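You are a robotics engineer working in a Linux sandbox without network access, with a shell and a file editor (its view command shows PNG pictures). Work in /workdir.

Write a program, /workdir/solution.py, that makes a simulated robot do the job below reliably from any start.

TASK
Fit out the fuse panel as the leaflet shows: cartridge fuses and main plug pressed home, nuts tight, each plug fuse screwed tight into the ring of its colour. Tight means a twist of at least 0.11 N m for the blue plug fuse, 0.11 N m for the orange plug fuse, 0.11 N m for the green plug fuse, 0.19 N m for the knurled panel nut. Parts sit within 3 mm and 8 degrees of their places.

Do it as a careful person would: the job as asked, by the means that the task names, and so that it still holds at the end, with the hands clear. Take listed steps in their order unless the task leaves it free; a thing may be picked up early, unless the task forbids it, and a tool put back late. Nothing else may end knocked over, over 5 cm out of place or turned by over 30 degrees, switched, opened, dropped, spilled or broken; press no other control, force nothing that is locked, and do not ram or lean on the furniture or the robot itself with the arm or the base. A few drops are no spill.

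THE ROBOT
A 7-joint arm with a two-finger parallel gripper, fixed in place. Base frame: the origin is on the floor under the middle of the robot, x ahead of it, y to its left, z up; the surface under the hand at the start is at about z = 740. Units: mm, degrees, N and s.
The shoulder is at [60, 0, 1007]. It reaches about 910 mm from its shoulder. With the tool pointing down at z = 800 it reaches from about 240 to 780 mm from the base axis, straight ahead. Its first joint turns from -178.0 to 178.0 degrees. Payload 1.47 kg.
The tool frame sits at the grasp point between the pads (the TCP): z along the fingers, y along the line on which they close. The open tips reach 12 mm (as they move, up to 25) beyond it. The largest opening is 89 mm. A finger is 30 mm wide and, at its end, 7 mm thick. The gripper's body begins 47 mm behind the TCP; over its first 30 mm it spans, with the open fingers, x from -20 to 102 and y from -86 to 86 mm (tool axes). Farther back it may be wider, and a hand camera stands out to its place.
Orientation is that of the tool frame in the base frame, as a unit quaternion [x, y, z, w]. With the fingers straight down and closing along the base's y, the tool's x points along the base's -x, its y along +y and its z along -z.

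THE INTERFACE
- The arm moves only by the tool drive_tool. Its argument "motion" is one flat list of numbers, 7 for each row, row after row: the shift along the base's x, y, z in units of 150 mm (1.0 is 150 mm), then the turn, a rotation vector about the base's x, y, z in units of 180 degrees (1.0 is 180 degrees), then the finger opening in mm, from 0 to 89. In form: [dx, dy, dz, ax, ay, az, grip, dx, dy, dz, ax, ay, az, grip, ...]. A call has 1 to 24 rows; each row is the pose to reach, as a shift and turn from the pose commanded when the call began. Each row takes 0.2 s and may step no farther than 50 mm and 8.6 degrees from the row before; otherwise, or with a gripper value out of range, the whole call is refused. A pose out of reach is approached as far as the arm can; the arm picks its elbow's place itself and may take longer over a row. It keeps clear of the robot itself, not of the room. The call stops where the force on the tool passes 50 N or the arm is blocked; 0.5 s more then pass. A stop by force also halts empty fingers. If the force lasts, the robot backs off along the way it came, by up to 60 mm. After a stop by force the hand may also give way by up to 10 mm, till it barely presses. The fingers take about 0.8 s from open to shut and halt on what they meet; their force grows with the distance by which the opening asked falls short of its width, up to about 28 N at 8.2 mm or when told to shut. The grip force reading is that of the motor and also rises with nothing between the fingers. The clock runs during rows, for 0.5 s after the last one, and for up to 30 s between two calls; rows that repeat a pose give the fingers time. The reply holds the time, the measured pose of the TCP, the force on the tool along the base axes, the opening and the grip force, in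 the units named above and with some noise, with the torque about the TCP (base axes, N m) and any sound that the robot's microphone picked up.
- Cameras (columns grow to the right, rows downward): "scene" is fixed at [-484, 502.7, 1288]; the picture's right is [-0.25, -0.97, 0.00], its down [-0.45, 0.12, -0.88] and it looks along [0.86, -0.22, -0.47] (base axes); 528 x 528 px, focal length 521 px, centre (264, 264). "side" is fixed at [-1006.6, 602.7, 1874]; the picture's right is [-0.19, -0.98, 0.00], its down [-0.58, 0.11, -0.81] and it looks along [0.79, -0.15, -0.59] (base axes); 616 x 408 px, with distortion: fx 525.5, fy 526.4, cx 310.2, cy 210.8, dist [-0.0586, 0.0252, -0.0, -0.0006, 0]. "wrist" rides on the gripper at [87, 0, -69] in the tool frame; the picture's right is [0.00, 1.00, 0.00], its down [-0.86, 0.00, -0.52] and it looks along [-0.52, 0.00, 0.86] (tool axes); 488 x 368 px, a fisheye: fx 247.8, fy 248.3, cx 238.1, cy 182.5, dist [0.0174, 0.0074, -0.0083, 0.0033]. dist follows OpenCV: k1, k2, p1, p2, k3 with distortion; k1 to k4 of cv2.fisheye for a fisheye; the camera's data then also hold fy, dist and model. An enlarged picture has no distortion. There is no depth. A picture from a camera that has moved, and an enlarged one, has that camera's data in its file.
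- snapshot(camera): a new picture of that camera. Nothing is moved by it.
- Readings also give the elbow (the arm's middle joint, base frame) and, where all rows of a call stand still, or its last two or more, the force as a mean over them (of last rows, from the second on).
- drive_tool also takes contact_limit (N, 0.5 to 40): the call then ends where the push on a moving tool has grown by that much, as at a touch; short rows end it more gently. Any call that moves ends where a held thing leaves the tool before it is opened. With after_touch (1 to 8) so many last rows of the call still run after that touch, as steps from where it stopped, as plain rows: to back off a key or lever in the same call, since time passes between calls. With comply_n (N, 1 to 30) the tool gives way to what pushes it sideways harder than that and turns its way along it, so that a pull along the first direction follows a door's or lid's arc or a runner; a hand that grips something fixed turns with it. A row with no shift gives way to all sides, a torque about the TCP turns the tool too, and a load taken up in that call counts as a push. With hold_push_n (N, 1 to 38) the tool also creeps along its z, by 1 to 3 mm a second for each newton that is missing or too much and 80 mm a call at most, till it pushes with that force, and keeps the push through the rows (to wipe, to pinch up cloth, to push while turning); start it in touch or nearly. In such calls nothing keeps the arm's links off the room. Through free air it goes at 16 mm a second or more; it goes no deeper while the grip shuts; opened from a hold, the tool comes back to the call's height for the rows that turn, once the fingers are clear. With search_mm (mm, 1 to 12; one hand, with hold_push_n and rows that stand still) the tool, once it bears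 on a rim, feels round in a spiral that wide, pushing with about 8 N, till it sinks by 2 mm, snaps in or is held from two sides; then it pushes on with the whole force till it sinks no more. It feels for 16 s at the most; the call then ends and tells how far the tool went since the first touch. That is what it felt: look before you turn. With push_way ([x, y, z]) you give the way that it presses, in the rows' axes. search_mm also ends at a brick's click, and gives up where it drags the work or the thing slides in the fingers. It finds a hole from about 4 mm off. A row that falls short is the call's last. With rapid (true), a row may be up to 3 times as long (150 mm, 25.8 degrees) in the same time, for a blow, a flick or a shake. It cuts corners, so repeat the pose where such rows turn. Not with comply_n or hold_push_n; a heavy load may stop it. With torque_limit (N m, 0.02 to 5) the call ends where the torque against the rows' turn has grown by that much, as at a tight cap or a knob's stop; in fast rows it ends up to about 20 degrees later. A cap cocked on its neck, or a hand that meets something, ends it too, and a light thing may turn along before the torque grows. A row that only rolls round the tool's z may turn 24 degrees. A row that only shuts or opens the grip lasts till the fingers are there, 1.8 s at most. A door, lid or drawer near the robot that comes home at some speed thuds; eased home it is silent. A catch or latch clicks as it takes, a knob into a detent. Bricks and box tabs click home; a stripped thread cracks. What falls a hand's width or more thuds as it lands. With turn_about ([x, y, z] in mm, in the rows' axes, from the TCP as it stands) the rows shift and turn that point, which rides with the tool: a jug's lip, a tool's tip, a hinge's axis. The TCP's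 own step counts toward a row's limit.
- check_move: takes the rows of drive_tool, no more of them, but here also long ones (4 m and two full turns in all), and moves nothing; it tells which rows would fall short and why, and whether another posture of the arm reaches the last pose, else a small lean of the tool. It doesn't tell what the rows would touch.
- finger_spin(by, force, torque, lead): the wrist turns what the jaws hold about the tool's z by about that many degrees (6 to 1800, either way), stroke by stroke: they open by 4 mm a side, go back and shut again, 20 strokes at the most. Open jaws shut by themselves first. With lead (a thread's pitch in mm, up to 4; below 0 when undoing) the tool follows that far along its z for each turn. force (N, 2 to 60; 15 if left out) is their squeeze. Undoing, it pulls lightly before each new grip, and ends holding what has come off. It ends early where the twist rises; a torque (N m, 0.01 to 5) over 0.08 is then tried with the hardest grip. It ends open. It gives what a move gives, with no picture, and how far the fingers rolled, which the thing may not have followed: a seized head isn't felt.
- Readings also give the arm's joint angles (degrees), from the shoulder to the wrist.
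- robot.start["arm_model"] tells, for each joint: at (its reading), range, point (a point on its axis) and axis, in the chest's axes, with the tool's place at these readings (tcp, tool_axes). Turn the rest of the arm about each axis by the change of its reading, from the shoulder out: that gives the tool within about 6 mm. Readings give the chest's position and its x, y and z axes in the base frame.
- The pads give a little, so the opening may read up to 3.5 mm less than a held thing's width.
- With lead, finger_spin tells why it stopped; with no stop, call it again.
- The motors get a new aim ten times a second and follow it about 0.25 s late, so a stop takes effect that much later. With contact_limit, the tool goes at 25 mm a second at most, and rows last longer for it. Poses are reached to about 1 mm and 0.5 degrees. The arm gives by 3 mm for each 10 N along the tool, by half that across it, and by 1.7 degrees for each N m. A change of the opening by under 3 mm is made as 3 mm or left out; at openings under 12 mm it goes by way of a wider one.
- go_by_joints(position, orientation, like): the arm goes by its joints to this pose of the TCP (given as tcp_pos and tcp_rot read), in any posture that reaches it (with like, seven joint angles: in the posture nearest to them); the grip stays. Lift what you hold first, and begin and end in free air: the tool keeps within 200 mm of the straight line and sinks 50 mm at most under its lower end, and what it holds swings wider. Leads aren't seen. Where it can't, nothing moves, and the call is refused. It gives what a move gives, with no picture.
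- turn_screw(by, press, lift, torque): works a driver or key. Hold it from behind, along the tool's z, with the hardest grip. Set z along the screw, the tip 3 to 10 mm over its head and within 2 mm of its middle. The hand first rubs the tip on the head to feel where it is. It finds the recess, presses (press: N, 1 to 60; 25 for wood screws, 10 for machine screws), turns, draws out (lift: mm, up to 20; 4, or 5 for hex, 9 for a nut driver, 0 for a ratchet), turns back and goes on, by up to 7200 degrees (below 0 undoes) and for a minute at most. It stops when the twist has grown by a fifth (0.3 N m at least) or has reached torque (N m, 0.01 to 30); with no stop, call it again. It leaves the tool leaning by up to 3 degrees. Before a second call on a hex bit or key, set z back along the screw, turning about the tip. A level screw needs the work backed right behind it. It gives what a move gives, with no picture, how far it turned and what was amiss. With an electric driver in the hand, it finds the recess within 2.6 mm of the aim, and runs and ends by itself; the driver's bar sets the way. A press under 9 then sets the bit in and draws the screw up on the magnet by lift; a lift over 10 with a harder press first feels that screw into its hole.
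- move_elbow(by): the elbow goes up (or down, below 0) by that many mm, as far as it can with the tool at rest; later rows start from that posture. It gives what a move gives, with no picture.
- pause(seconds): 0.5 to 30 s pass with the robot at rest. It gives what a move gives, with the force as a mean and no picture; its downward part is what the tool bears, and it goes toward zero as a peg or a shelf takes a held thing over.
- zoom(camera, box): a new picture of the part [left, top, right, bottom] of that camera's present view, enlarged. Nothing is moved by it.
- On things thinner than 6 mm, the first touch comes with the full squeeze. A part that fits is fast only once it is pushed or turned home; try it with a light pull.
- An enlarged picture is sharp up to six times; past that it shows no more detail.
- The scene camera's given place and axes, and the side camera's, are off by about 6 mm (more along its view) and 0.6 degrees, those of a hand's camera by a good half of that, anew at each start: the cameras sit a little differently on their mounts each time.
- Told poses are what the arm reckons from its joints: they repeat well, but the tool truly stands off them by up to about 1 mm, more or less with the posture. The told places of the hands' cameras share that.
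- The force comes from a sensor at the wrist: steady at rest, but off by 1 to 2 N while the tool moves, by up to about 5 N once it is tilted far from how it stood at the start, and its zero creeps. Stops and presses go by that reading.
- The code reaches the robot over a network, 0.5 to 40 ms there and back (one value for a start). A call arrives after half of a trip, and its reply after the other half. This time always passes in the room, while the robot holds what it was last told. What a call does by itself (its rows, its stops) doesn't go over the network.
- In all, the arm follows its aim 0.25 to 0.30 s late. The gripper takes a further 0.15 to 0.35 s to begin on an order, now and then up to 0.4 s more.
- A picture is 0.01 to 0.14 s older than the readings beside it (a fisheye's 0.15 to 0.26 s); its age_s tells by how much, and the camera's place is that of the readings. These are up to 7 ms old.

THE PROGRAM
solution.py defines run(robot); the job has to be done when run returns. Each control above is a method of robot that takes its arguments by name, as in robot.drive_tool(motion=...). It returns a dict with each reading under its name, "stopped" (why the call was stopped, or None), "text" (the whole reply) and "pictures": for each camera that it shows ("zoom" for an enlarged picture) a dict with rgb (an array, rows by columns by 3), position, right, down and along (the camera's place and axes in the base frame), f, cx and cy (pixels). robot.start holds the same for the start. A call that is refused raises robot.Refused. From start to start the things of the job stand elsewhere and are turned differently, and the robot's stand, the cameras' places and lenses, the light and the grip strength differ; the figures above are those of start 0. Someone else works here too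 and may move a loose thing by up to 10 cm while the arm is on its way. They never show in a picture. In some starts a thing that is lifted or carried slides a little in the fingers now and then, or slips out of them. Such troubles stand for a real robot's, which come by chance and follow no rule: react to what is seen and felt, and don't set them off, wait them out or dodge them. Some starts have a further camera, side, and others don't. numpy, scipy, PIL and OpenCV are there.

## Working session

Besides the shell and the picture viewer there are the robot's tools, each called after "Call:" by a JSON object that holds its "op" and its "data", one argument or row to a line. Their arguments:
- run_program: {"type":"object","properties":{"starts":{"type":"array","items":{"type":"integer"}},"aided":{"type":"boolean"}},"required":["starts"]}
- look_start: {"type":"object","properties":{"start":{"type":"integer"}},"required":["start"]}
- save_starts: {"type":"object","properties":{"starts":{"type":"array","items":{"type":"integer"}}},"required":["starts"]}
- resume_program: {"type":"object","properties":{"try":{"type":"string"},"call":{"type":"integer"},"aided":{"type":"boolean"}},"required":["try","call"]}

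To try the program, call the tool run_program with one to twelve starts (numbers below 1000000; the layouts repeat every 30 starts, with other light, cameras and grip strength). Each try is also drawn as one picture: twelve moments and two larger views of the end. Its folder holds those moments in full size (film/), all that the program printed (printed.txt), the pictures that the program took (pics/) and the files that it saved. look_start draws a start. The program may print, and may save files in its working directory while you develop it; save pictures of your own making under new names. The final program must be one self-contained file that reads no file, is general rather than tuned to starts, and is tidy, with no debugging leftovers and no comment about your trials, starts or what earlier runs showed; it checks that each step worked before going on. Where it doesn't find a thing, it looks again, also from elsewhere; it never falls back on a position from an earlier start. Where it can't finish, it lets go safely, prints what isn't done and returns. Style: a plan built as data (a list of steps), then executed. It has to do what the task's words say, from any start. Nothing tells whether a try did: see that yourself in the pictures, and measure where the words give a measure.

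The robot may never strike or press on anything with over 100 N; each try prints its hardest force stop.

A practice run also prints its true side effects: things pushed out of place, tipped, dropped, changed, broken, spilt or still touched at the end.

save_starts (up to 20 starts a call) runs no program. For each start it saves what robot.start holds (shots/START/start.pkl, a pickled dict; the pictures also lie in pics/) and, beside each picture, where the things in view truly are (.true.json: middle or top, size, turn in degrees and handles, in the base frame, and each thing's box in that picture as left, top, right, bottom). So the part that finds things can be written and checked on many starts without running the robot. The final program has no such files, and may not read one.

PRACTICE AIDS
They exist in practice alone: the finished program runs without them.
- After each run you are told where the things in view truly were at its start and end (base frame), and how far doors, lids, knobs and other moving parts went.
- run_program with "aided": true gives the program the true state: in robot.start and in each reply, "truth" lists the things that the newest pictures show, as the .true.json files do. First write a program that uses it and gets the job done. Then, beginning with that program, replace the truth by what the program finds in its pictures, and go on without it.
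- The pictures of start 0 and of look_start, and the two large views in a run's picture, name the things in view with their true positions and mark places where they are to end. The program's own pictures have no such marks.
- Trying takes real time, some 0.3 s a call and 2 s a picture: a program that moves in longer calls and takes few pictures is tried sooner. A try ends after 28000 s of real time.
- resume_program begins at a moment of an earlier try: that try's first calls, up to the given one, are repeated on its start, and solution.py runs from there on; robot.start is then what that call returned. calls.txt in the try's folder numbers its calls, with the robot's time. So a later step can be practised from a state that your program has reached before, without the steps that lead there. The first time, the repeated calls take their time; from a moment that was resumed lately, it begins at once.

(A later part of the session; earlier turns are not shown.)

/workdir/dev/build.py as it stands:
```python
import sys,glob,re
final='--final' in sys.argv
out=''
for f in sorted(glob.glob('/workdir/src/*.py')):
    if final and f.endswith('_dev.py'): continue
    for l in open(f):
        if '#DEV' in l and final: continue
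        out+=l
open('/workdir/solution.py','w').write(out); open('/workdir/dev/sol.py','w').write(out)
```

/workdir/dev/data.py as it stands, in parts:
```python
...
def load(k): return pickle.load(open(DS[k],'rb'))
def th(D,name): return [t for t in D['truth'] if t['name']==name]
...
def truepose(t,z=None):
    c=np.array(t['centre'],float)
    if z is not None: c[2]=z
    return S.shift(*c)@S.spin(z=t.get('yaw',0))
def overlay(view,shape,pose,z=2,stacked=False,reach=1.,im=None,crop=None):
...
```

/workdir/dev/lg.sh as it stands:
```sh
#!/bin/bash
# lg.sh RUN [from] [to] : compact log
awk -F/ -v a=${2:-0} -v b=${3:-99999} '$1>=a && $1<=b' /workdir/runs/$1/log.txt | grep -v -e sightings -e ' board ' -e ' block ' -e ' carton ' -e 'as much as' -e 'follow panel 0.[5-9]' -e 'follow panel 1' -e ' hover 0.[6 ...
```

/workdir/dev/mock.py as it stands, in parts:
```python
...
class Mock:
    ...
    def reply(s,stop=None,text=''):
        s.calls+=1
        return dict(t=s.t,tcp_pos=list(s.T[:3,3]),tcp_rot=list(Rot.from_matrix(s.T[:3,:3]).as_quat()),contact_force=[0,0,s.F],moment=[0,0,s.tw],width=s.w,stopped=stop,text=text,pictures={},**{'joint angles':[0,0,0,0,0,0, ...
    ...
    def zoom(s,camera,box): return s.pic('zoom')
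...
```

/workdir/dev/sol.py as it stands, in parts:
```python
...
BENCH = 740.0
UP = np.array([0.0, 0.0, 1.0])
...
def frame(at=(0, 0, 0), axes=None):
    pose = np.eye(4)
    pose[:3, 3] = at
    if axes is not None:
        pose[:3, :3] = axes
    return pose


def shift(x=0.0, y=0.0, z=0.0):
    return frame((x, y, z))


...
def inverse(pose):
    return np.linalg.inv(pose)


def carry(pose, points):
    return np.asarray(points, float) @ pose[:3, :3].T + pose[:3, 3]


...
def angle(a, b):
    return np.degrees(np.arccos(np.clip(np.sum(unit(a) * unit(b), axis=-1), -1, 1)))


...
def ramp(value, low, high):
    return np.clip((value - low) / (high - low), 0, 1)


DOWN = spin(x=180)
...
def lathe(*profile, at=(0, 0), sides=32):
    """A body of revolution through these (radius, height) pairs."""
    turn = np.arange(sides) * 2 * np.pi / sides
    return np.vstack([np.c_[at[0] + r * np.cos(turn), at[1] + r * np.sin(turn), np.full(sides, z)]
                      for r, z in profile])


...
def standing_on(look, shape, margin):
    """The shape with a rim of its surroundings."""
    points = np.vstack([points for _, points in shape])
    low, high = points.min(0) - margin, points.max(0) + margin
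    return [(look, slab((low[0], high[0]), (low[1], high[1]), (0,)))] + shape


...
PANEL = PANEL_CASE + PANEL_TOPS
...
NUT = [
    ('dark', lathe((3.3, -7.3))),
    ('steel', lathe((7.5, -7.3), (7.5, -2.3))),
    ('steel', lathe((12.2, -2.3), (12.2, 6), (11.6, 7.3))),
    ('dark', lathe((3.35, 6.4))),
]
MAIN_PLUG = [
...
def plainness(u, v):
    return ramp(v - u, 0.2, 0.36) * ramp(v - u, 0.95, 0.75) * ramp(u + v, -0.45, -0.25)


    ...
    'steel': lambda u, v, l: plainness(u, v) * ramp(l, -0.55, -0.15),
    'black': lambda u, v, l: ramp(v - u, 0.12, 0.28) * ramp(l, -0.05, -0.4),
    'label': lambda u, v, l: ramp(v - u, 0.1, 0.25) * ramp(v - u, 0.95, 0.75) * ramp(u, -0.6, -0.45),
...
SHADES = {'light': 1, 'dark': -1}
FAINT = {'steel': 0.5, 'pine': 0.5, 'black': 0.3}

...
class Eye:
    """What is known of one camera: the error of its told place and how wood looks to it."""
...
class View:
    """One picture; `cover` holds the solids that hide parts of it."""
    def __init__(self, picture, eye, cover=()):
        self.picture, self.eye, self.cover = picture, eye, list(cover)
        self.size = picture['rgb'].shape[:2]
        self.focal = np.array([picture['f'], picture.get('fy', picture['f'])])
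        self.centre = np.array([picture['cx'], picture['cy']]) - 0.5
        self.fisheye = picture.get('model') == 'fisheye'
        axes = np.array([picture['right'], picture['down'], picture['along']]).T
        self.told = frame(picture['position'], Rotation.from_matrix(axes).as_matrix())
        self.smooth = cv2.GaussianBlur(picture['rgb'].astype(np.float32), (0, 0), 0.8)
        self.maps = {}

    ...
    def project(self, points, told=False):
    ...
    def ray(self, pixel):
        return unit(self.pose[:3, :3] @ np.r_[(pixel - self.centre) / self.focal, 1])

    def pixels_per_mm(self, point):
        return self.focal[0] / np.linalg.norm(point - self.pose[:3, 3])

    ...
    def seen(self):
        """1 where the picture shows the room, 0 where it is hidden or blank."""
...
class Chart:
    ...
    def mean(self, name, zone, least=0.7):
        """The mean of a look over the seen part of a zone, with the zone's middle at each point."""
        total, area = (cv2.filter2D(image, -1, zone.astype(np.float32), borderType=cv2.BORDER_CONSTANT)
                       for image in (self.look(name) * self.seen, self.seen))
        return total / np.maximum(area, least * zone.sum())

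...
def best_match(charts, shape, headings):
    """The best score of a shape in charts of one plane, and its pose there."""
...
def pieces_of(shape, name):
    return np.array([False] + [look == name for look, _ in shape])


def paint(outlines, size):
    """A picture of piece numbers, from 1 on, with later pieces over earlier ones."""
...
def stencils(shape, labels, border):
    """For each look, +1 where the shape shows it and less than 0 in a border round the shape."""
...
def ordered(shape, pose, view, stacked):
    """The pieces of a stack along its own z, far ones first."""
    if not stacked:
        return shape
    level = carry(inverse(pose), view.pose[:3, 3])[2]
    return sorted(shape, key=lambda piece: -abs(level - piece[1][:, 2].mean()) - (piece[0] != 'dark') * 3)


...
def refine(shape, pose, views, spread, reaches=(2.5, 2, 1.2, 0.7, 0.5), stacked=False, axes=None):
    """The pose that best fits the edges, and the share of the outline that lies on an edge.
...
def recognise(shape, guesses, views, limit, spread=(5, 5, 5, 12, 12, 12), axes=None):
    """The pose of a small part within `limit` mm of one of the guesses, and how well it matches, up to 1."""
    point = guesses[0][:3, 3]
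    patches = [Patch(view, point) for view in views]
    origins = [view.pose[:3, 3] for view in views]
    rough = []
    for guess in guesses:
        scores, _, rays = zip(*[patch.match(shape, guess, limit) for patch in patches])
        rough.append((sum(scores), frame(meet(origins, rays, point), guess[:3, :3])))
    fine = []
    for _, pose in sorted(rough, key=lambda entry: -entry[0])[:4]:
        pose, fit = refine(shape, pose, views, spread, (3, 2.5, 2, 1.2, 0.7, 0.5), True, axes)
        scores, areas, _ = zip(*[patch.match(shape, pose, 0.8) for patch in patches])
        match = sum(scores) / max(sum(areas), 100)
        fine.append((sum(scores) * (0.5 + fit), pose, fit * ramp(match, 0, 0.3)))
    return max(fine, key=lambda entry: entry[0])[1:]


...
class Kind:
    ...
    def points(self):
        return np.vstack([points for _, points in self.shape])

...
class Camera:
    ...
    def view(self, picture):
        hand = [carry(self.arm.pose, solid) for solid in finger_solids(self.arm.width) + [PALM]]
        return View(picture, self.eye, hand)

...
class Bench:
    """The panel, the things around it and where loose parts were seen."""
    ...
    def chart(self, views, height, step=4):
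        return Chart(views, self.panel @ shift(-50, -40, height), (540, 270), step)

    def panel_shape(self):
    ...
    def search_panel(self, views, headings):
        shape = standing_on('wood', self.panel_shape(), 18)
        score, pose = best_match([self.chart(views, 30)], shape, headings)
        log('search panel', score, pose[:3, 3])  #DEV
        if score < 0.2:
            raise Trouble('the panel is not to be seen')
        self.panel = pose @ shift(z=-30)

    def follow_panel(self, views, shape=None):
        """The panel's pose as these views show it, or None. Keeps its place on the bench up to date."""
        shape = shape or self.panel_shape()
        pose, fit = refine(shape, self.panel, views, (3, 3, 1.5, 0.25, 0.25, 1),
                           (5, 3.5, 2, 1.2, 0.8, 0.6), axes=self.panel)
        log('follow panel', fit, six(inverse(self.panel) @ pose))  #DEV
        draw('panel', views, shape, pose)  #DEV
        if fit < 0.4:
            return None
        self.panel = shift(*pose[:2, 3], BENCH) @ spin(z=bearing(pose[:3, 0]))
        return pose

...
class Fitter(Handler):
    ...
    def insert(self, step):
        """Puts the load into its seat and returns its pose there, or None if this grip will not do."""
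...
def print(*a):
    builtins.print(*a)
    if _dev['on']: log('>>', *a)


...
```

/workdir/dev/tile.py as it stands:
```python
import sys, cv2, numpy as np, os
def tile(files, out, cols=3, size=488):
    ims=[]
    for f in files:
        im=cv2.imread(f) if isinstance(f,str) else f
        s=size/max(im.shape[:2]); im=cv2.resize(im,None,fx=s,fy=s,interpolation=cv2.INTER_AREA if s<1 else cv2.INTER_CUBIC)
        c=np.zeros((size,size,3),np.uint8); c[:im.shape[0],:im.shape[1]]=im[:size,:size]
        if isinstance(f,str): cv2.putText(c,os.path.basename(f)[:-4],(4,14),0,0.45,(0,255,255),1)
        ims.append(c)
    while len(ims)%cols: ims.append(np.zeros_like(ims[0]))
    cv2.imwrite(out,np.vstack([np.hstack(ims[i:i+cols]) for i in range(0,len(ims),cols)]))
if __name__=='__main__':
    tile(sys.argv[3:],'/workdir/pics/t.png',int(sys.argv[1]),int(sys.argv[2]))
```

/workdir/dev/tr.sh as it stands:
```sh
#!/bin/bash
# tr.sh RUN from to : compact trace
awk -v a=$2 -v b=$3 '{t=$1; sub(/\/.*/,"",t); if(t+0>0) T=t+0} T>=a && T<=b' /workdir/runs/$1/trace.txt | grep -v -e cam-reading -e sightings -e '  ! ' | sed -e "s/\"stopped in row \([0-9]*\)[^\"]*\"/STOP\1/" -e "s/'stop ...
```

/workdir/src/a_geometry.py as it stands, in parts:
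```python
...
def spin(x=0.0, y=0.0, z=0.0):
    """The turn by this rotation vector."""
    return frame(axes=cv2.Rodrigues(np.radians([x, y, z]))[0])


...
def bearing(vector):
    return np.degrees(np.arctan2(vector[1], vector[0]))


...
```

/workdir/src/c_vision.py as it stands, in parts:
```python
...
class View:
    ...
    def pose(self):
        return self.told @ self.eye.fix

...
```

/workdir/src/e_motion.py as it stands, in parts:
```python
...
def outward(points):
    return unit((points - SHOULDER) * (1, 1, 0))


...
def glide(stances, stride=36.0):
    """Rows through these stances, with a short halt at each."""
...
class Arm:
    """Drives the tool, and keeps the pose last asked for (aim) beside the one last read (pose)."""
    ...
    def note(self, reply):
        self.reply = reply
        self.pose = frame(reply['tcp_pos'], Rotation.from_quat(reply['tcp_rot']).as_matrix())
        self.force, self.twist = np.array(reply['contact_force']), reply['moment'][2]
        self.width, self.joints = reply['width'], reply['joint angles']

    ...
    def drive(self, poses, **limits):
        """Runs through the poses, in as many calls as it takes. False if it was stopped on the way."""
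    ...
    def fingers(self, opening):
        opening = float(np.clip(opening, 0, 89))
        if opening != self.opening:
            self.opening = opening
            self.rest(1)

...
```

View /workdir/pics/t.png

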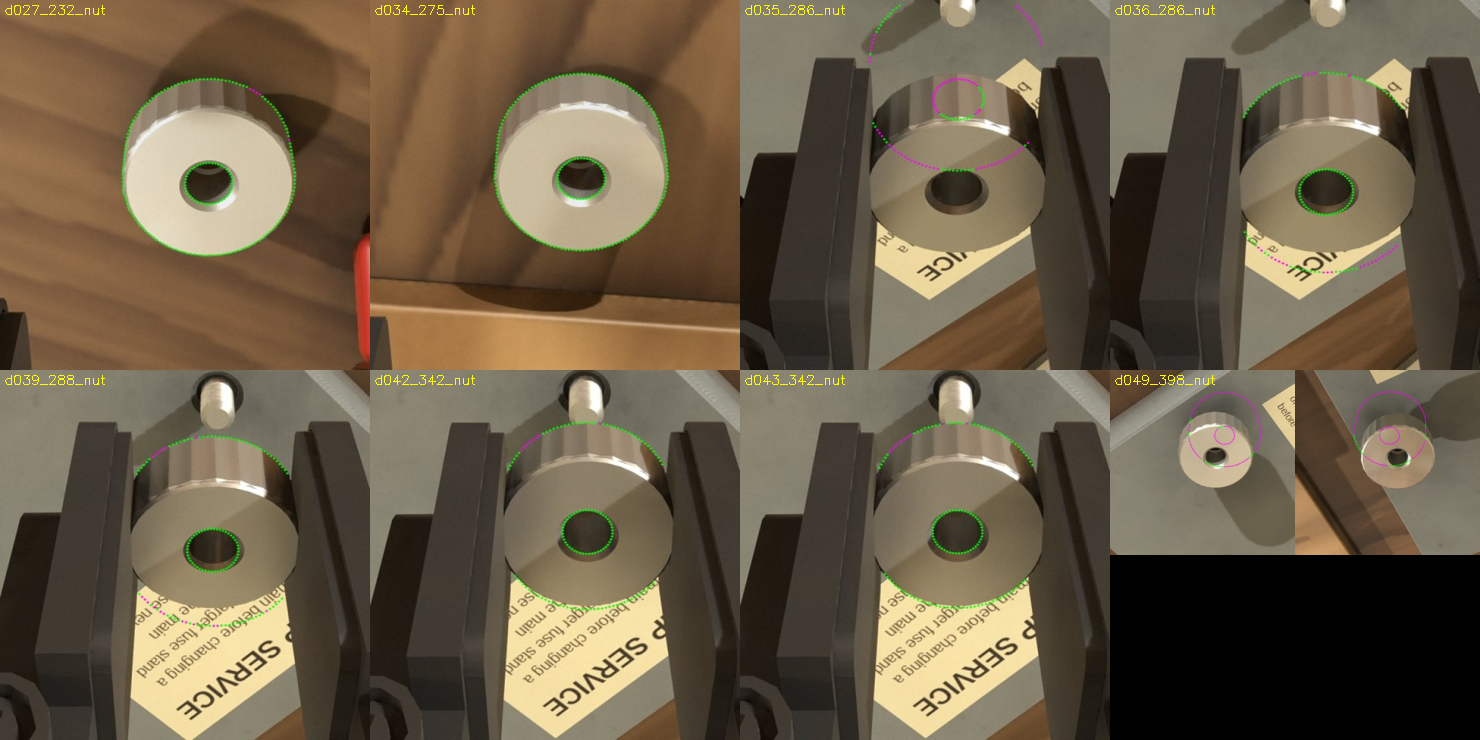

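```bash
cd /workdir; dev/lg.sh 011_start11 660 690; dev/lg.sh 011_start11 960 1083; dev/tr.sh 011_start11 679 712 | grep -o '^ *[0-9.]* [0-9]* .* q \[[^]]*\]' | sed -e 's/^ *\([0-9.]* [0-9]*\) .* w /\1 w/' | paste - - -;  dev/tr.sh 011_start6 432 470 | grep -o '^ *[0-9.]* [0-9]* .* q \[[^]]*\]' | sed -e 's/^ *\([0-9.]* [0-9]*\) .* w /\1 w/' | paste - - -; dev/tr.sh 011_start11 1617 1646 | grep -o '^ *[0-9.]* [0-9]* .* q \[[^]]*\]' | sed -e 's/^ *\([0-9.]* [0-9]*\) .* w /\1 w/' | paste - - -
```

```text
670 in hand nut 0.90 [0.56 -0.42 0.54 0.25 -0.05 -0.] held [0.48 -0.44 22.74] at [-136.7 -1.2 76.3] tilt 0.2 err [-0.8 0.3 -0.7] t1
675 felt (0, 0) height 6.11 side [-0.77 -0.29] [-0.27 0.11] [-0.2 0.4 0.2]
684 stroke 307.10 left 4.20 z 811.60 [-0.5 0.2 -0.3] twist 0.04 23.10 None
986 inspect 0.14 [3.4 -9.34 1.85] [3.37 -0.5 -9.34] at [140.4 -0.5 35.] tilt 1.8 err [196.1 -195.3 -9.] t0
990 examine nut 0.86 at [-352.3 -25.1 9.7] tilt 1.3 err [0.1 1.5 2.7] t0
994 examine nut 0.87 at [-352.1 -25.1 9.9] tilt 0.6 err [0.2 1.4 2.9] t0
994 grip cost 17.21 onward 1.68 width 23.70 gap 16 pitch 20.00 posture [588.99 -3.97 20.34 1.72]
1012 in hand nut 0.77 [0.91 -0.33 -0.59 -0.07 -2.79 -0.03] held [-0.49 -0.32 23.37] at [136.9 -0.2 78.] tilt 2.8 err [0.9 0.4 3.] t0
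1016 felt (0, 0) height 7.35 side [-0.86 0.45] [0.14 -0.25] [-0.1 -0.4 0.2]
1021 felt (1, 0) height 7.35 side [0.43 -0.22] [0.44 0.25] [-0.2 -0.1 -0.6]
1027 felt (-1, 0) height 7.85 side [-0.24 0.23] [-0.26 -0.85] [0.2 0.1 -0.1]
1032 felt (0, 1) height 8.35 side [-0.08 -0.26] [-0.16 0.25] [0.8 0. 0.]
1036 felt (0, -1) height 8.45 side [0.17 0.67] [-0.06 -0.05] [0.1 0. -0.7]
1042 felt (2, 0) height 9.95 side [-0.39 0.11] [0.54 0.95] [-1.5 -1.8 -0.9]
1047 felt (-2, 0) height 11.35 side [0.38 -0.1] [-0.16 -1.95] [0. -0.3 0.5]
1051 felt (1, 1) height 10.05 side [0.9 0.06] [-0.26 0.55] [0.8 -0.9 0.3]
1057 felt (-1, -1) height 12.45 side [0.69 -0.56] [1.14 -1.95] [0.1 0.2 0.6]
1062 felt (1, -1) height 10.65 side [-0.15 0.5] [0.94 1.15] [-0.9 0.3 -0.4]
1067 felt (-1, 1) height 12.45 side [-0.17 0.01] [-0.16 -0.25] [1.9 1.1 -0.7]
1070 in hand nut 0.85 [-1.66 0.47 2.2 0.47 -1.52 0.19] held [-2.29 0.1 25.56] at [137.2 -1.7 74.7] tilt 2.0 err [1.2 0.4 3.7] t3
1070 in hand nut 0.79 [-2.45 0.35 2.8 -0.65 1.63 -0.27] held [-2.79 0.09 26.19] at [137.3 -1.9 73.9] tilt 1.4 err [1.2 0.2 2.9] t3
1074 felt (0, 0) height 7.41 side [-0.58 0.61] [-0.08 -0.19] [0.5 -0.4 -0.1]
1079 felt (1, 0) height 7.81 side [-1.71 0.24] [0.22 0.31] [0.3 -0.2 -0.1]
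679.2 20 w23.1 q [-100 -68 128 53 48 76 4]	683.9 20 w23.1 q [-97 -74 114 51 62 82 159]	684.8 2 w23.1 q [-97 -74 114 51 63 83 168]
686.0 1 w30.3 q [-97 -74 114 51 63 83 168]	686.8 1 w30.3 q [-97 -74 114 52 63 82 167]	688.8 7 w30.3 q [-100 -68 129 53 49 77 5]
690.8 7 w30.3 q [-109 -62 150 54 28 71 -153]	692.0 1 w23.1 q [-109 -62 150 54 28 71 -153]	694.3 9 w23.1 q [-101 -67 130 53 47 76 2]
697.1 9 w23.1 q [-97 -74 115 52 62 82 159]	697.9 1 w23.1 q [-97 -74 114 51 63 82 167]	699.1 1 w30.3 q [-97 -74 114 51 63 82 167]
701.1 7 w30.3 q [-100 -68 128 53 49 76 5]	703.2 7 w30.3 q [-109 -61 151 54 28 71 -153]	704.4 1 w23.1 q [-109 -61 151 54 28 71 -153]
706.7 9 w23.1 q [-100 -68 129 54 49 75 1]	709.2 9 w23.1 q [-97 -74 114 52 62 82 159]	710.0 1 w23.1 q [-97 -74 114 52 63 82 168]
711.2 1 w30.3 q [-97 -74 114 52 63 82 168]		
432.2 2 w30.9 q [162 -87 -81 106 -85 97 -121]	434.0 6 w30.9 q [162 -88 -83 107 -86 96 -122]	435.6 5 w30.9 q [162 -88 -84 107 -86 96 -121]
437.0 1 w23.7 q [162 -88 -84 107 -86 95 -121]	439.6 10 w23.7 q [162 -85 -86 107 -84 93 49]	441.5 7 w23.1 q [162 -82 -88 107 -81 90 168]
443.1 1 w30.3 q [162 -82 -88 107 -81 89 168]	445.1 7 w30.3 q [162 -86 -85 107 -85 94 3]	447.1 7 w30.3 q [162 -90 -83 107 -87 97 -162]
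448.4 1 w23.1 q [162 -90 -83 107 -87 97 -162]	450.8 9 w23.1 q [162 -87 -85 107 -86 94 -6]	453.2 9 w23.1 q [162 -82 -88 107 -82 90 150]
454.0 1 w23.1 q [162 -82 -88 107 -81 90 167]	455.7 1 w30.3 q [162 -82 -88 107 -81 90 168]	457.8 7 w30.3 q [162 -87 -85 107 -86 94 3]
459.8 7 w30.3 q [162 -90 -83 106 -87 97 -162]	460.9 1 w23.1 q [162 -90 -83 107 -87 96 -162]	463.4 9 w23.1 q [162 -87 -85 107 -86 94 -5]
465.8 9 w23.1 q [162 -83 -88 107 -82 90 150]	466.6 1 w23.1 q [162 -81 -88 107 -81 89 167]	467.7 1 w30.3 q [162 -81 -88 107 -81 89 167]
470.0 7 w30.3 q [162 -87 -85 107 -86 94 3]		
1618.3 1 w39.1 q [17 67 56 62 -63 71 -110]	1620.7 2 w39.1 q [17 63 58 62 -60 74 -111]	1621.4 1 w39.1 q [17 63 58 62 -60 74 -111]
1623.3 6 w39.1 q [27 73 59 35 -55 87 -153]	1624.4 2 w39.1 q [27 74 58 35 -55 86 -153]	1626.2 6 w39.1 q [26 75 58 37 -55 84 -152]
1627.8 5 w39.1 q [26 75 58 38 -55 83 -152]	1629.2 1 w32.6 q [26 75 58 39 -56 83 -152]	1631.6 9 w32.6 q [28 71 44 41 -42 78 6]
1634.0 9 w32.6 q [32 67 29 42 -28 75 162]	1635.3 1 w39.1 q [32 67 29 42 -28 75 162]	1637.4 7 w39.1 q [28 71 45 40 -43 79 1]
1639.4 7 w39.1 q [26 75 57 39 -55 82 -162]	1640.8 1 w32.6 q [26 75 57 39 -55 82 -162]	1643.3 10 w32.6 q [28 72 48 39 -46 80 6]
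1644.7 6 w32.3 q [29 70 41 41 -39 77 46]	1645.7 2 w32.3 q [29 70 41 41 -39 77 48]	
```

```bash
cd /workdir/dev; cat >> data.py <<'E'
import json
def loadpic(f):
    p=json.load(open(f.replace('.png','.json'))); p['rgb']=cv2.imread(f)[:,:,::-1].copy(); return p
def loadkeep(f):
    K=pickle.load(open(f,'rb')); eye=S.Eye(K['views'][0][0]); eye.fix=K['fix']; eye.wood=K['wood']
    return [S.View(p,eye,c) for p,c in K['views']],K
E
python3 - <<'E'
from data import *
from sol import *
for k in (0,7,11):
    f=sorted(glob.glob(f'/workdir/runs/011_start{k}/pics/*wrist.png'))[1]; p=loadpic(f); eye=Eye(p); V=View(p,eye); P=truepose(th(load(k),'fuse panel')[0],740)
    b=Bench(P); C=b.chart([V],30); sh=standing_on('wood',PANEL,18)
    print(k,np.exp(eye.wood)-6,[ (h,round(float(best_match([C],sh,[h])[0]),2)) for h in (-6,-3,0,3,6,90,180)])
    outl=[points[:,:2]/C.step for _,points in sh]; reach=int(np.abs(np.vstack(outl)).max()+2); lab=paint([o+reach for o in outl],(2*reach+1,)*2)
    print({n:round(float((C.mean(n,pieces_of(sh,n)[lab])-C.mean(n,(lab>0)&~pieces_of(sh,n)[lab]))[(270+40)//4,(540+50)//4]),2) for n in {l for l,_ in sh if l}})
cal=pickle.load(open('cal.pkl','rb'))
print([(k,round(v[1][2,3]-740,1)) for k,v in cal.items()])
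E
```

```text
0 [83. 62. 39.] [(-6, 0.2), (-3, 0.23), (0, 0.24), (3, 0.23), (6, 0.21), (90, 0.21), (180, 0.14)]
{'light': 0.64, 'copper': 0.47, 'grey': -0.12, 'wood': 0.85, 'dark': 0.11}
7 [88. 60. 37.] [(-6, 0.2), (-3, 0.23), (0, 0.23), (3, 0.22), (6, 0.2), (90, 0.24), (180, 0.17)]
{'light': 0.65, 'copper': 0.49, 'grey': -0.13, 'wood': 0.82, 'dark': 0.09}
11 [107.  77.  50.] [(-6, 0.21), (-3, 0.3), (0, 0.45), (3, 0.35), (6, 0.23), (90, 0.26), (180, 0.17)]
{'light': 0.51, 'copper': 0.73, 'grey': 0.13, 'wood': 0.69, 'dark': 0.12}
[(0, np.float64(0.7)), (1, np.float64(-0.1)), (2, np.float64(0.6)), (4, np.float64(0.4)), (6, np.float64(-0.4)), (7, np.float64(0.3)), (8, np.float64(0.4)), (9, np.float64(-1.1)), (10, np.float64(0.1)), (11, np.float64(1.8)), (12, np.float64(-0.8)), (13, np.float64(0.6)), (14, np.float64(0.6)), (15, np.float64(-0.5)), (16, np.float64(0.7)), (17, np.float64(1.8))]
```

```bash
cd /workdir; cat src/a_geometry.py src/b_shapes.py src/c_vision.py src/d_parts.py src/e_motion.py | grep -v '#DEV' > solution.py; cat >> solution.py <<'E'

def run(robot):
    arm = Arm(robot)
    def show(tag):
        r = arm.reply; print(tag, r['t'], np.round(r['joint angles']).astype(int).tolist(), 'hd', round(bearing(outward(arm.pose[:3,3]))), 'off', (arm.pose[:3,3]-arm.aim[:3,3]).round(1).tolist(), 'elb', np.round(r['elbow']).tolist(), r['stopped'], [l for l in r['text'].split('\n') if 'elbow' in l and not l.startswith('elbow:')])
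    def up(by=300):
        try: arm.note(robot.move_elbow(by=by)); show('  up')
        except Exception as e: print('refused', e)
    show('start'); up()
    def go(*s):
        arm.drive(glide([arm.stance, np.array(s, float)])); show('go')
    go(420, 250, 1080, 0, 0, 0); up()
    go(330, 250, 1000, 0, 0, -90); up(); up(30)
    go(560, 250, 950, 0, 0, -90); up()
    go(436, 376, 880, 0, 0, -160); up()
    for d in (320, -320, 320):
        arm.drive([arm.aim @ spin(z=d * (i + 1) / 16) for i in range(16)]); show('roll')
    up()
    go(330, 200, 880, 0, 0, 0); go(330, 200, 880, 15, 15, -60); go(560, 250, 900, 0, 0, 0); up(); up()
    arm.fingers(0); print(arm.reply['grasp_force'])
E
```

```text
(no output)
```

Call:
{"op": "run_program", "data": {
  "starts": [7],
  "aided": true
}}

```text
start 7: the program ran to its end; ended at 49 s after 23 calls; force stops 0; side effects: none; picture: runs/012_start7/film.png
truly, at the start (base frame, mm): panel cover middle [498.0, 222.0, 751.0], turned -42.0 degrees; cartridge fuse middle [354.0, 453.0, 761.0], turned -45.0 degrees; cartridge fuse middle [388.0, 487.0, 761.0], turned -45.0 degrees; knurled panel nut middle [506.0, 552.0, 747.0], turned -5.0 degrees; knurled panel nut middle [447.0, 453.0, 751.0], turned -167.0 degrees; blue plug fuse middle [713.0, -10.0, 758.0], turned -146.0 degrees; orange plug fuse middle [823.0, 243.0, 758.0], turned -20.0 degrees; green plug fuse middle [786.0, 33.0, 755.0], turned 33.0 degrees; blue plug fuse middle [613.0, 26.0, 758.0], turned -131.0 degrees; main plug middle [291.0, 349.0, 762.0], turned -61.0 degrees
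truly, at the end (base frame, mm): panel cover middle [498.0, 222.0, 751.0], turned -42.0 degrees; cartridge fuse middle [354.0, 453.0, 761.0], turned -45.0 degrees; cartridge fuse middle [388.0, 487.0, 761.0], turned -45.0 degrees; knurled panel nut middle [506.0, 552.0, 747.0], turned -5.0 degrees; knurled panel nut middle [447.0, 453.0, 751.0], turned -167.0 degrees; blue plug fuse middle [713.0, -10.0, 758.0], turned -146.0 degrees; orange plug fuse middle [823.0, 243.0, 758.0], turned -20.0 degrees; green plug fuse middle [786.0, 33.0, 755.0], turned 33.0 degrees; blue plug fuse middle [613.0, 26.0, 758.0], turned -131.0 degrees; main plug middle [291.0, 349.0, 762.0], turned -61.0 degrees; fuse panel middle [605.0, 350.0, 763.0], turned -45.0 degrees; drilled fuse block middle [728.0, 120.0, 751.0], turned -45.0 degrees; fuse parts board middle [375.0, 474.0, 752.0], turned -45.0 degrees; fuse panel leaflet middle [749.0, 533.0, 873.0], turned -51.0 degrees
truly, parts that move: green mailer right inner wall turns from 90 (shut) to 0 (open) degrees: -0 at the start, -0 to -0 on the way, -0 at the end
start 0.0 [66, -40, -31, 125, -19, 91, -139] hd 19 off [0.0, 0.0, 0.0] elb [22.0, -150.0, 1261.0] None []
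  up 1.1 [47, -35, -19, 125, -11, 88, -148] hd 19 off [0.1, 0.0, -0.2] elb [-12.0, -104.0, 1276.0] None []
go 6.1 [29, -8, 5, 107, 1, 81, -1] hd 35 off [0.6, 0.2, 0.0] elb [69.0, 10.0, 1304.0] None []
  up 6.9 [29, -8, 5, 107, 1, 81, -1] hd 35 off [0.4, 0.0, 0.1] elb [69.0, 10.0, 1304.0] None []
go 10.5 [42, -21, 1, 132, 0, 69, -90] hd 43 off [0.0, -0.7, 0.0] elb [18.0, -37.0, 1299.0] None []
  up 11.3 [42, -21, 1, 132, 0, 69, -90] hd 43 off [0.1, -0.6, 0.0] elb [18.0, -37.0, 1299.0] None []
  up 12.2 [42, -21, 1, 132, 0, 69, -90] hd 43 off [0.0, -0.6, 0.0] elb [18.0, -37.0, 1299.0] None []
go 14.3 [32, 18, -6, 97, 2, 66, -91] hd 27 off [0.2, 0.0, 0.1] elb [182.0, 69.0, 1269.0] None []
  up 15.2 [32, 18, -6, 97, 2, 66, -91] hd 27 off [0.2, 0.1, 0.0] elb [182.0, 69.0, 1270.0] None []
go 18.6 [37, 17, 9, 110, -4, 53, -158] hd 45 off [0.4, 0.1, 0.2] elb [165.0, 89.0, 1271.0] None []
  up 19.4 [37, 17, 9, 110, -4, 53, -158] hd 45 off [0.6, -0.1, 0.4] elb [165.0, 89.0, 1271.0] None []
roll 23.7 [77, 20, -35, 110, 14, 54, 150] hd 45 off [0.5, -0.1, 0.4] elb [122.0, 131.0, 1267.0] None []
roll 28.0 [37, 17, 9, 110, -3, 53, -158] hd 45 off [0.2, 0.1, 0.3] elb [163.0, 88.0, 1272.0] None []
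roll 32.5 [77, 20, -35, 110, 14, 54, 150] hd 45 off [0.1, 0.0, 0.6] elb [122.0, 131.0, 1267.0] None []
  up 33.8 [48, 17, -4, 110, 1, 53, 159] hd 45 off [0.5, 0.0, 0.4] elb [153.0, 99.0, 1272.0] None []
go 38.9 [42, -19, -6, 152, -3, 47, 2] hd 37 off [-0.1, -0.2, 0.0] elb [29.0, -35.0, 1301.0] None []
go 41.6 [53, -15, -28, 147, 16, 54, -80] hd 36 off [0.2, -0.1, 0.1] elb [61.0, -39.0, 1302.0] None []
go 44.6 [54, 23, -31, 102, 14, 59, -9] hd 27 off [-0.1, -0.3, 0.1] elb [175.0, 111.0, 1258.0] None []
  up 45.8 [34, 21, -8, 102, 3, 58, -2] hd 27 off [0.4, -0.1, 0.1] elb [190.0, 78.0, 1263.0] None []
  up 46.6 [34, 21, -8, 102, 3, 58, -2] hd 27 off [0.4, -0.1, -0.3] elb [191.0, 78.0, 1263.0] None []
21.7
```

```bash
cd /workdir; df -h . | tail -1; python3 - <<'E'
import sys; sys.path.insert(0,'dev'); from ed import sub
sub('b',"""    ('dark', lathe((3.35, 6.4))),
""","""    ('polish', lathe((11.7, 7.2))),
    ('dark', lathe((3.35, 6.4))),
""")
sub('c',"""    'black': lambda""","""    'polish': lambda u, v, l: plainness(u, v) * ramp(l, -0.35, 0.15),
    'black': lambda""",
"FAINT = {'steel': 0.5,","FAINT = {'steel': 0.6, 'polish': 1.0,",
"""class Patch:...def meet(""",'''def grain(image, faint):
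    """The direction of the edge at each pixel, as the cosine and sine of twice its angle; 0 where there is none."""
    across, down = (np.atleast_3d(cv2.Sobel(image, cv2.CV_32F, *order)) / 8 for order in ((1, 0), (0, 1)))
    total = np.sum(across ** 2 + down ** 2, axis=2) + faint ** 2
    return np.sum(across ** 2 - down ** 2, axis=2) / total, np.sum(2 * across * down, axis=2) / total


def correlate(image, stencil):
    return cv2.filter2D(image, -1, stencil.astype(np.float32), borderType=cv2.BORDER_CONSTANT)


class Patch:
    """The part of an enlarged view around one point, scaled down for matching."""

    RESOLUTION, HALF = 1.3, 70

    def __init__(self, view, point):
        self.view, self.scale = view, self.RESOLUTION / view.pixels_per_mm(point)
        self.offset = self.HALF - view.project(point) * self.scale
        self.seen, self.maps = self.lay(view.seen()), {}
        inner = cv2.erode(self.seen, np.ones((3, 3)))
        self.grain = [part * inner for part in grain(self.lay(np.sqrt(view.smooth + 6)), 0.3)]

    def lay(self, image):
        soft = cv2.GaussianBlur(image, (0, 0), 0.4 / self.scale)
        return cv2.warpAffine(soft, np.c_[np.eye(2) * self.scale, self.offset], (2 * self.HALF + 1,) * 2)

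    def look(self, name):
        if name not in self.maps:
            self.maps[name] = (2 * self.lay(self.view.look(name)) - 1) * self.seen
        return self.maps[name]

    def match(self, shape, pose, limit):
        """The shape's best match within `limit` mm: its score, the share of its colours that agree, its ray."""
        shape = ordered(shape, pose, self.view, True)
        middle = self.view.project(pose[:3, 3])
        outlines = [(self.view.project(carry(pose, points)) - middle) * self.scale for _, points in shape]
        reach = int(np.abs(np.vstack(outlines)).max() + 4)
        labels = paint([outline + reach for outline in outlines], (2 * reach + 1,) * 2)
        colours = area = 0
        for name, stencil in stencils(shape, labels, 2):
            colours = colours + correlate(self.look(name), stencil)
            area = area + correlate(self.seen, np.abs(stencil))
        drawing = np.dstack([labels == number for number in range(len(shape) + 1)]).astype(np.float32)
        lines = grain(cv2.GaussianBlur(drawing, (0, 0), 0.7), 0.3)
        score = colours + 3 * sum(correlate(seen, drawn) for seen, drawn in zip(self.grain, lines))
        rows, columns = np.indices(score.shape)
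        x, y = middle * self.scale + self.offset
        score[np.hypot(columns - x, rows - y) > max(0.75, limit * self.RESOLUTION)] = -1e9
        at = np.unravel_index(np.argmax(score), score.shape)
        return score[at], colours[at] / max(area[at], 100), self.view.ray((at[::-1] - self.offset) / self.scale)


def meet(''',
"""    fine = []...[1:]
""","""    fine = []
    for pose in guesses[:1] + [pose for _, pose in sorted(rough, key=lambda entry: -entry[0])[:4]]:
        pose, fit = refine(shape, pose, views, spread, (3, 2.5, 2, 1.2, 0.7, 0.5), True, axes)
        scores, shares, _ = zip(*[patch.match(shape, pose, 0.8) for patch in patches])
        fine.append((max(sum(scores), 1) * fit, pose, fit * ramp(np.mean(shares), -0.05, 0.2)))
    return max(fine, key=lambda entry: entry[0])[1:]
""",
"""        total, area = (cv2.filter2D(image, -1, zone.astype(np.float32), borderType=cv2.BORDER_CONSTANT)
                       for image in (self.look(name) * self.seen, self.seen))
""","""        total, area = (correlate(image, zone) for image in (self.look(name) * self.seen, self.seen))
""")
sub('f',"shape = standing_on('wood', self.panel_shape(), 18)","shape = standing_on('wood', [piece for piece in self.panel_shape() if piece[0] != 'dark'], 18)",
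"shift(*pose[:2, 3], BENCH) @ spin","shift(*pose[:2, 3], self.panel[2, 3]) @ spin")
E
python3 dev/build.py; cd dev; cat > t1.py <<'E'
from data import *
from sol import *
import re
for k in (0,7,11):
    f=sorted(glob.glob(f'/workdir/runs/011_start{k}/pics/*wrist.png'))[1]; p=loadpic(f); eye=Eye(p); V=View(p,eye); P=truepose(th(load(k),'fuse panel')[0],740)
    b=Bench(P); C=b.chart([V],30); sh=standing_on('wood',[q for q in PANEL if q[0]!='dark'],18)
    print(k,[ (h,round(float(best_match([C],sh,[h])[0]),2)) for h in (-6,-3,0,3,6,90,180)])
ims=[]
for k in (6,11):
    d=f'/workdir/runs/011_start{k}/'; zs=sorted(glob.glob(d+'pics/*zoom.png'),key=lambda f:int(f.split('/')[-1].split('_')[0]))
    cams=np.array([json.load(open(f.replace('.png','.json')))['position'] for f in zs])
    for f in sorted(glob.glob(d+'k*insert.pkl')):
        (V,),K=loadkeep(f); title,pose,T=K['more']
        if 'nut' not in title: continue
        i=np.argmin(np.linalg.norm(cams-V.told[:3,3],axis=1)); Z=View(loadpic(zs[i]),V.eye,V.cover[:-1])
        exp=T@shift(0,0,22)@DOWN if abs(T[2,2])>.995 else frame(carry(T,(0,0,22)))
        t0=time.time(); q,ql=recognise(NUT,[exp],[Z],12,(2,.7,1,1.5,4,2),T)
        print(k,title,round(ql,2),(inverse(T)@q)[:3,3],'old',(inverse(T)@pose)[:3,3],round(angle(q[:3,2],UP),1),round(time.time()-t0,2)); ims.append(cv2.resize(overlay(Z,NUT,q,1,True,.7),(300,300)))
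while len(ims)%5: ims.append(ims[0]*0)
cv2.imwrite('/workdir/pics/t.png',np.vstack([np.hstack(ims[i:i+5]) for i in range(0,len(ims),5)]))
E
python3 t1.py
```

```text
/dev/vda        252G  2.2G   80G   3% /
0 [(-6, 0.5), (-3, 0.56), (0, 0.62), (3, 0.6), (6, 0.54), (90, 0.23), (180, 0.23)]
7 [(-6, 0.46), (-3, 0.55), (0, 0.62), (3, 0.6), (6, 0.53), (90, 0.28), (180, 0.2)]
11 [(-6, 0.48), (-3, 0.56), (0, 0.62), (3, 0.6), (6, 0.54), (90, 0.3), (180, 0.26)]
6 nut 1 0.85 [-0.38  0.46 21.48] old [ 2.28  0.31 16.72] 0.5 0.17
6 nut 1 0.83 [-0.29  0.15 21.7 ] old [ 2.26 -0.1  17.21] 10.5 0.16
6 nut 1 0.83 [ 1.03  0.06 21.96] old [ 1.    0.08 21.78] 0.3 0.16
11 nut 1 0.83 [ 0.55 -0.45 22.65] old [ 0.48 -0.44 22.74] 0.3 0.15
11 nut 2 0.83 [-0.55 -0.34 23.54] old [-0.49 -0.32 23.37] 0.3 0.18
11 nut 2 0.81 [-2.49  0.09 25.93] old [-2.79  0.09 26.19] 3.1 0.16
11 nut 2 0.81 [-3.73 -0.18 28.72] old [-4.25 -0.24 29.3 ] 0.6 0.18
11 nut 2 0.89 [ 0.68 -0.12 21.44] old [ 0.96 -0.11 21.17] 1.2 0.16
```

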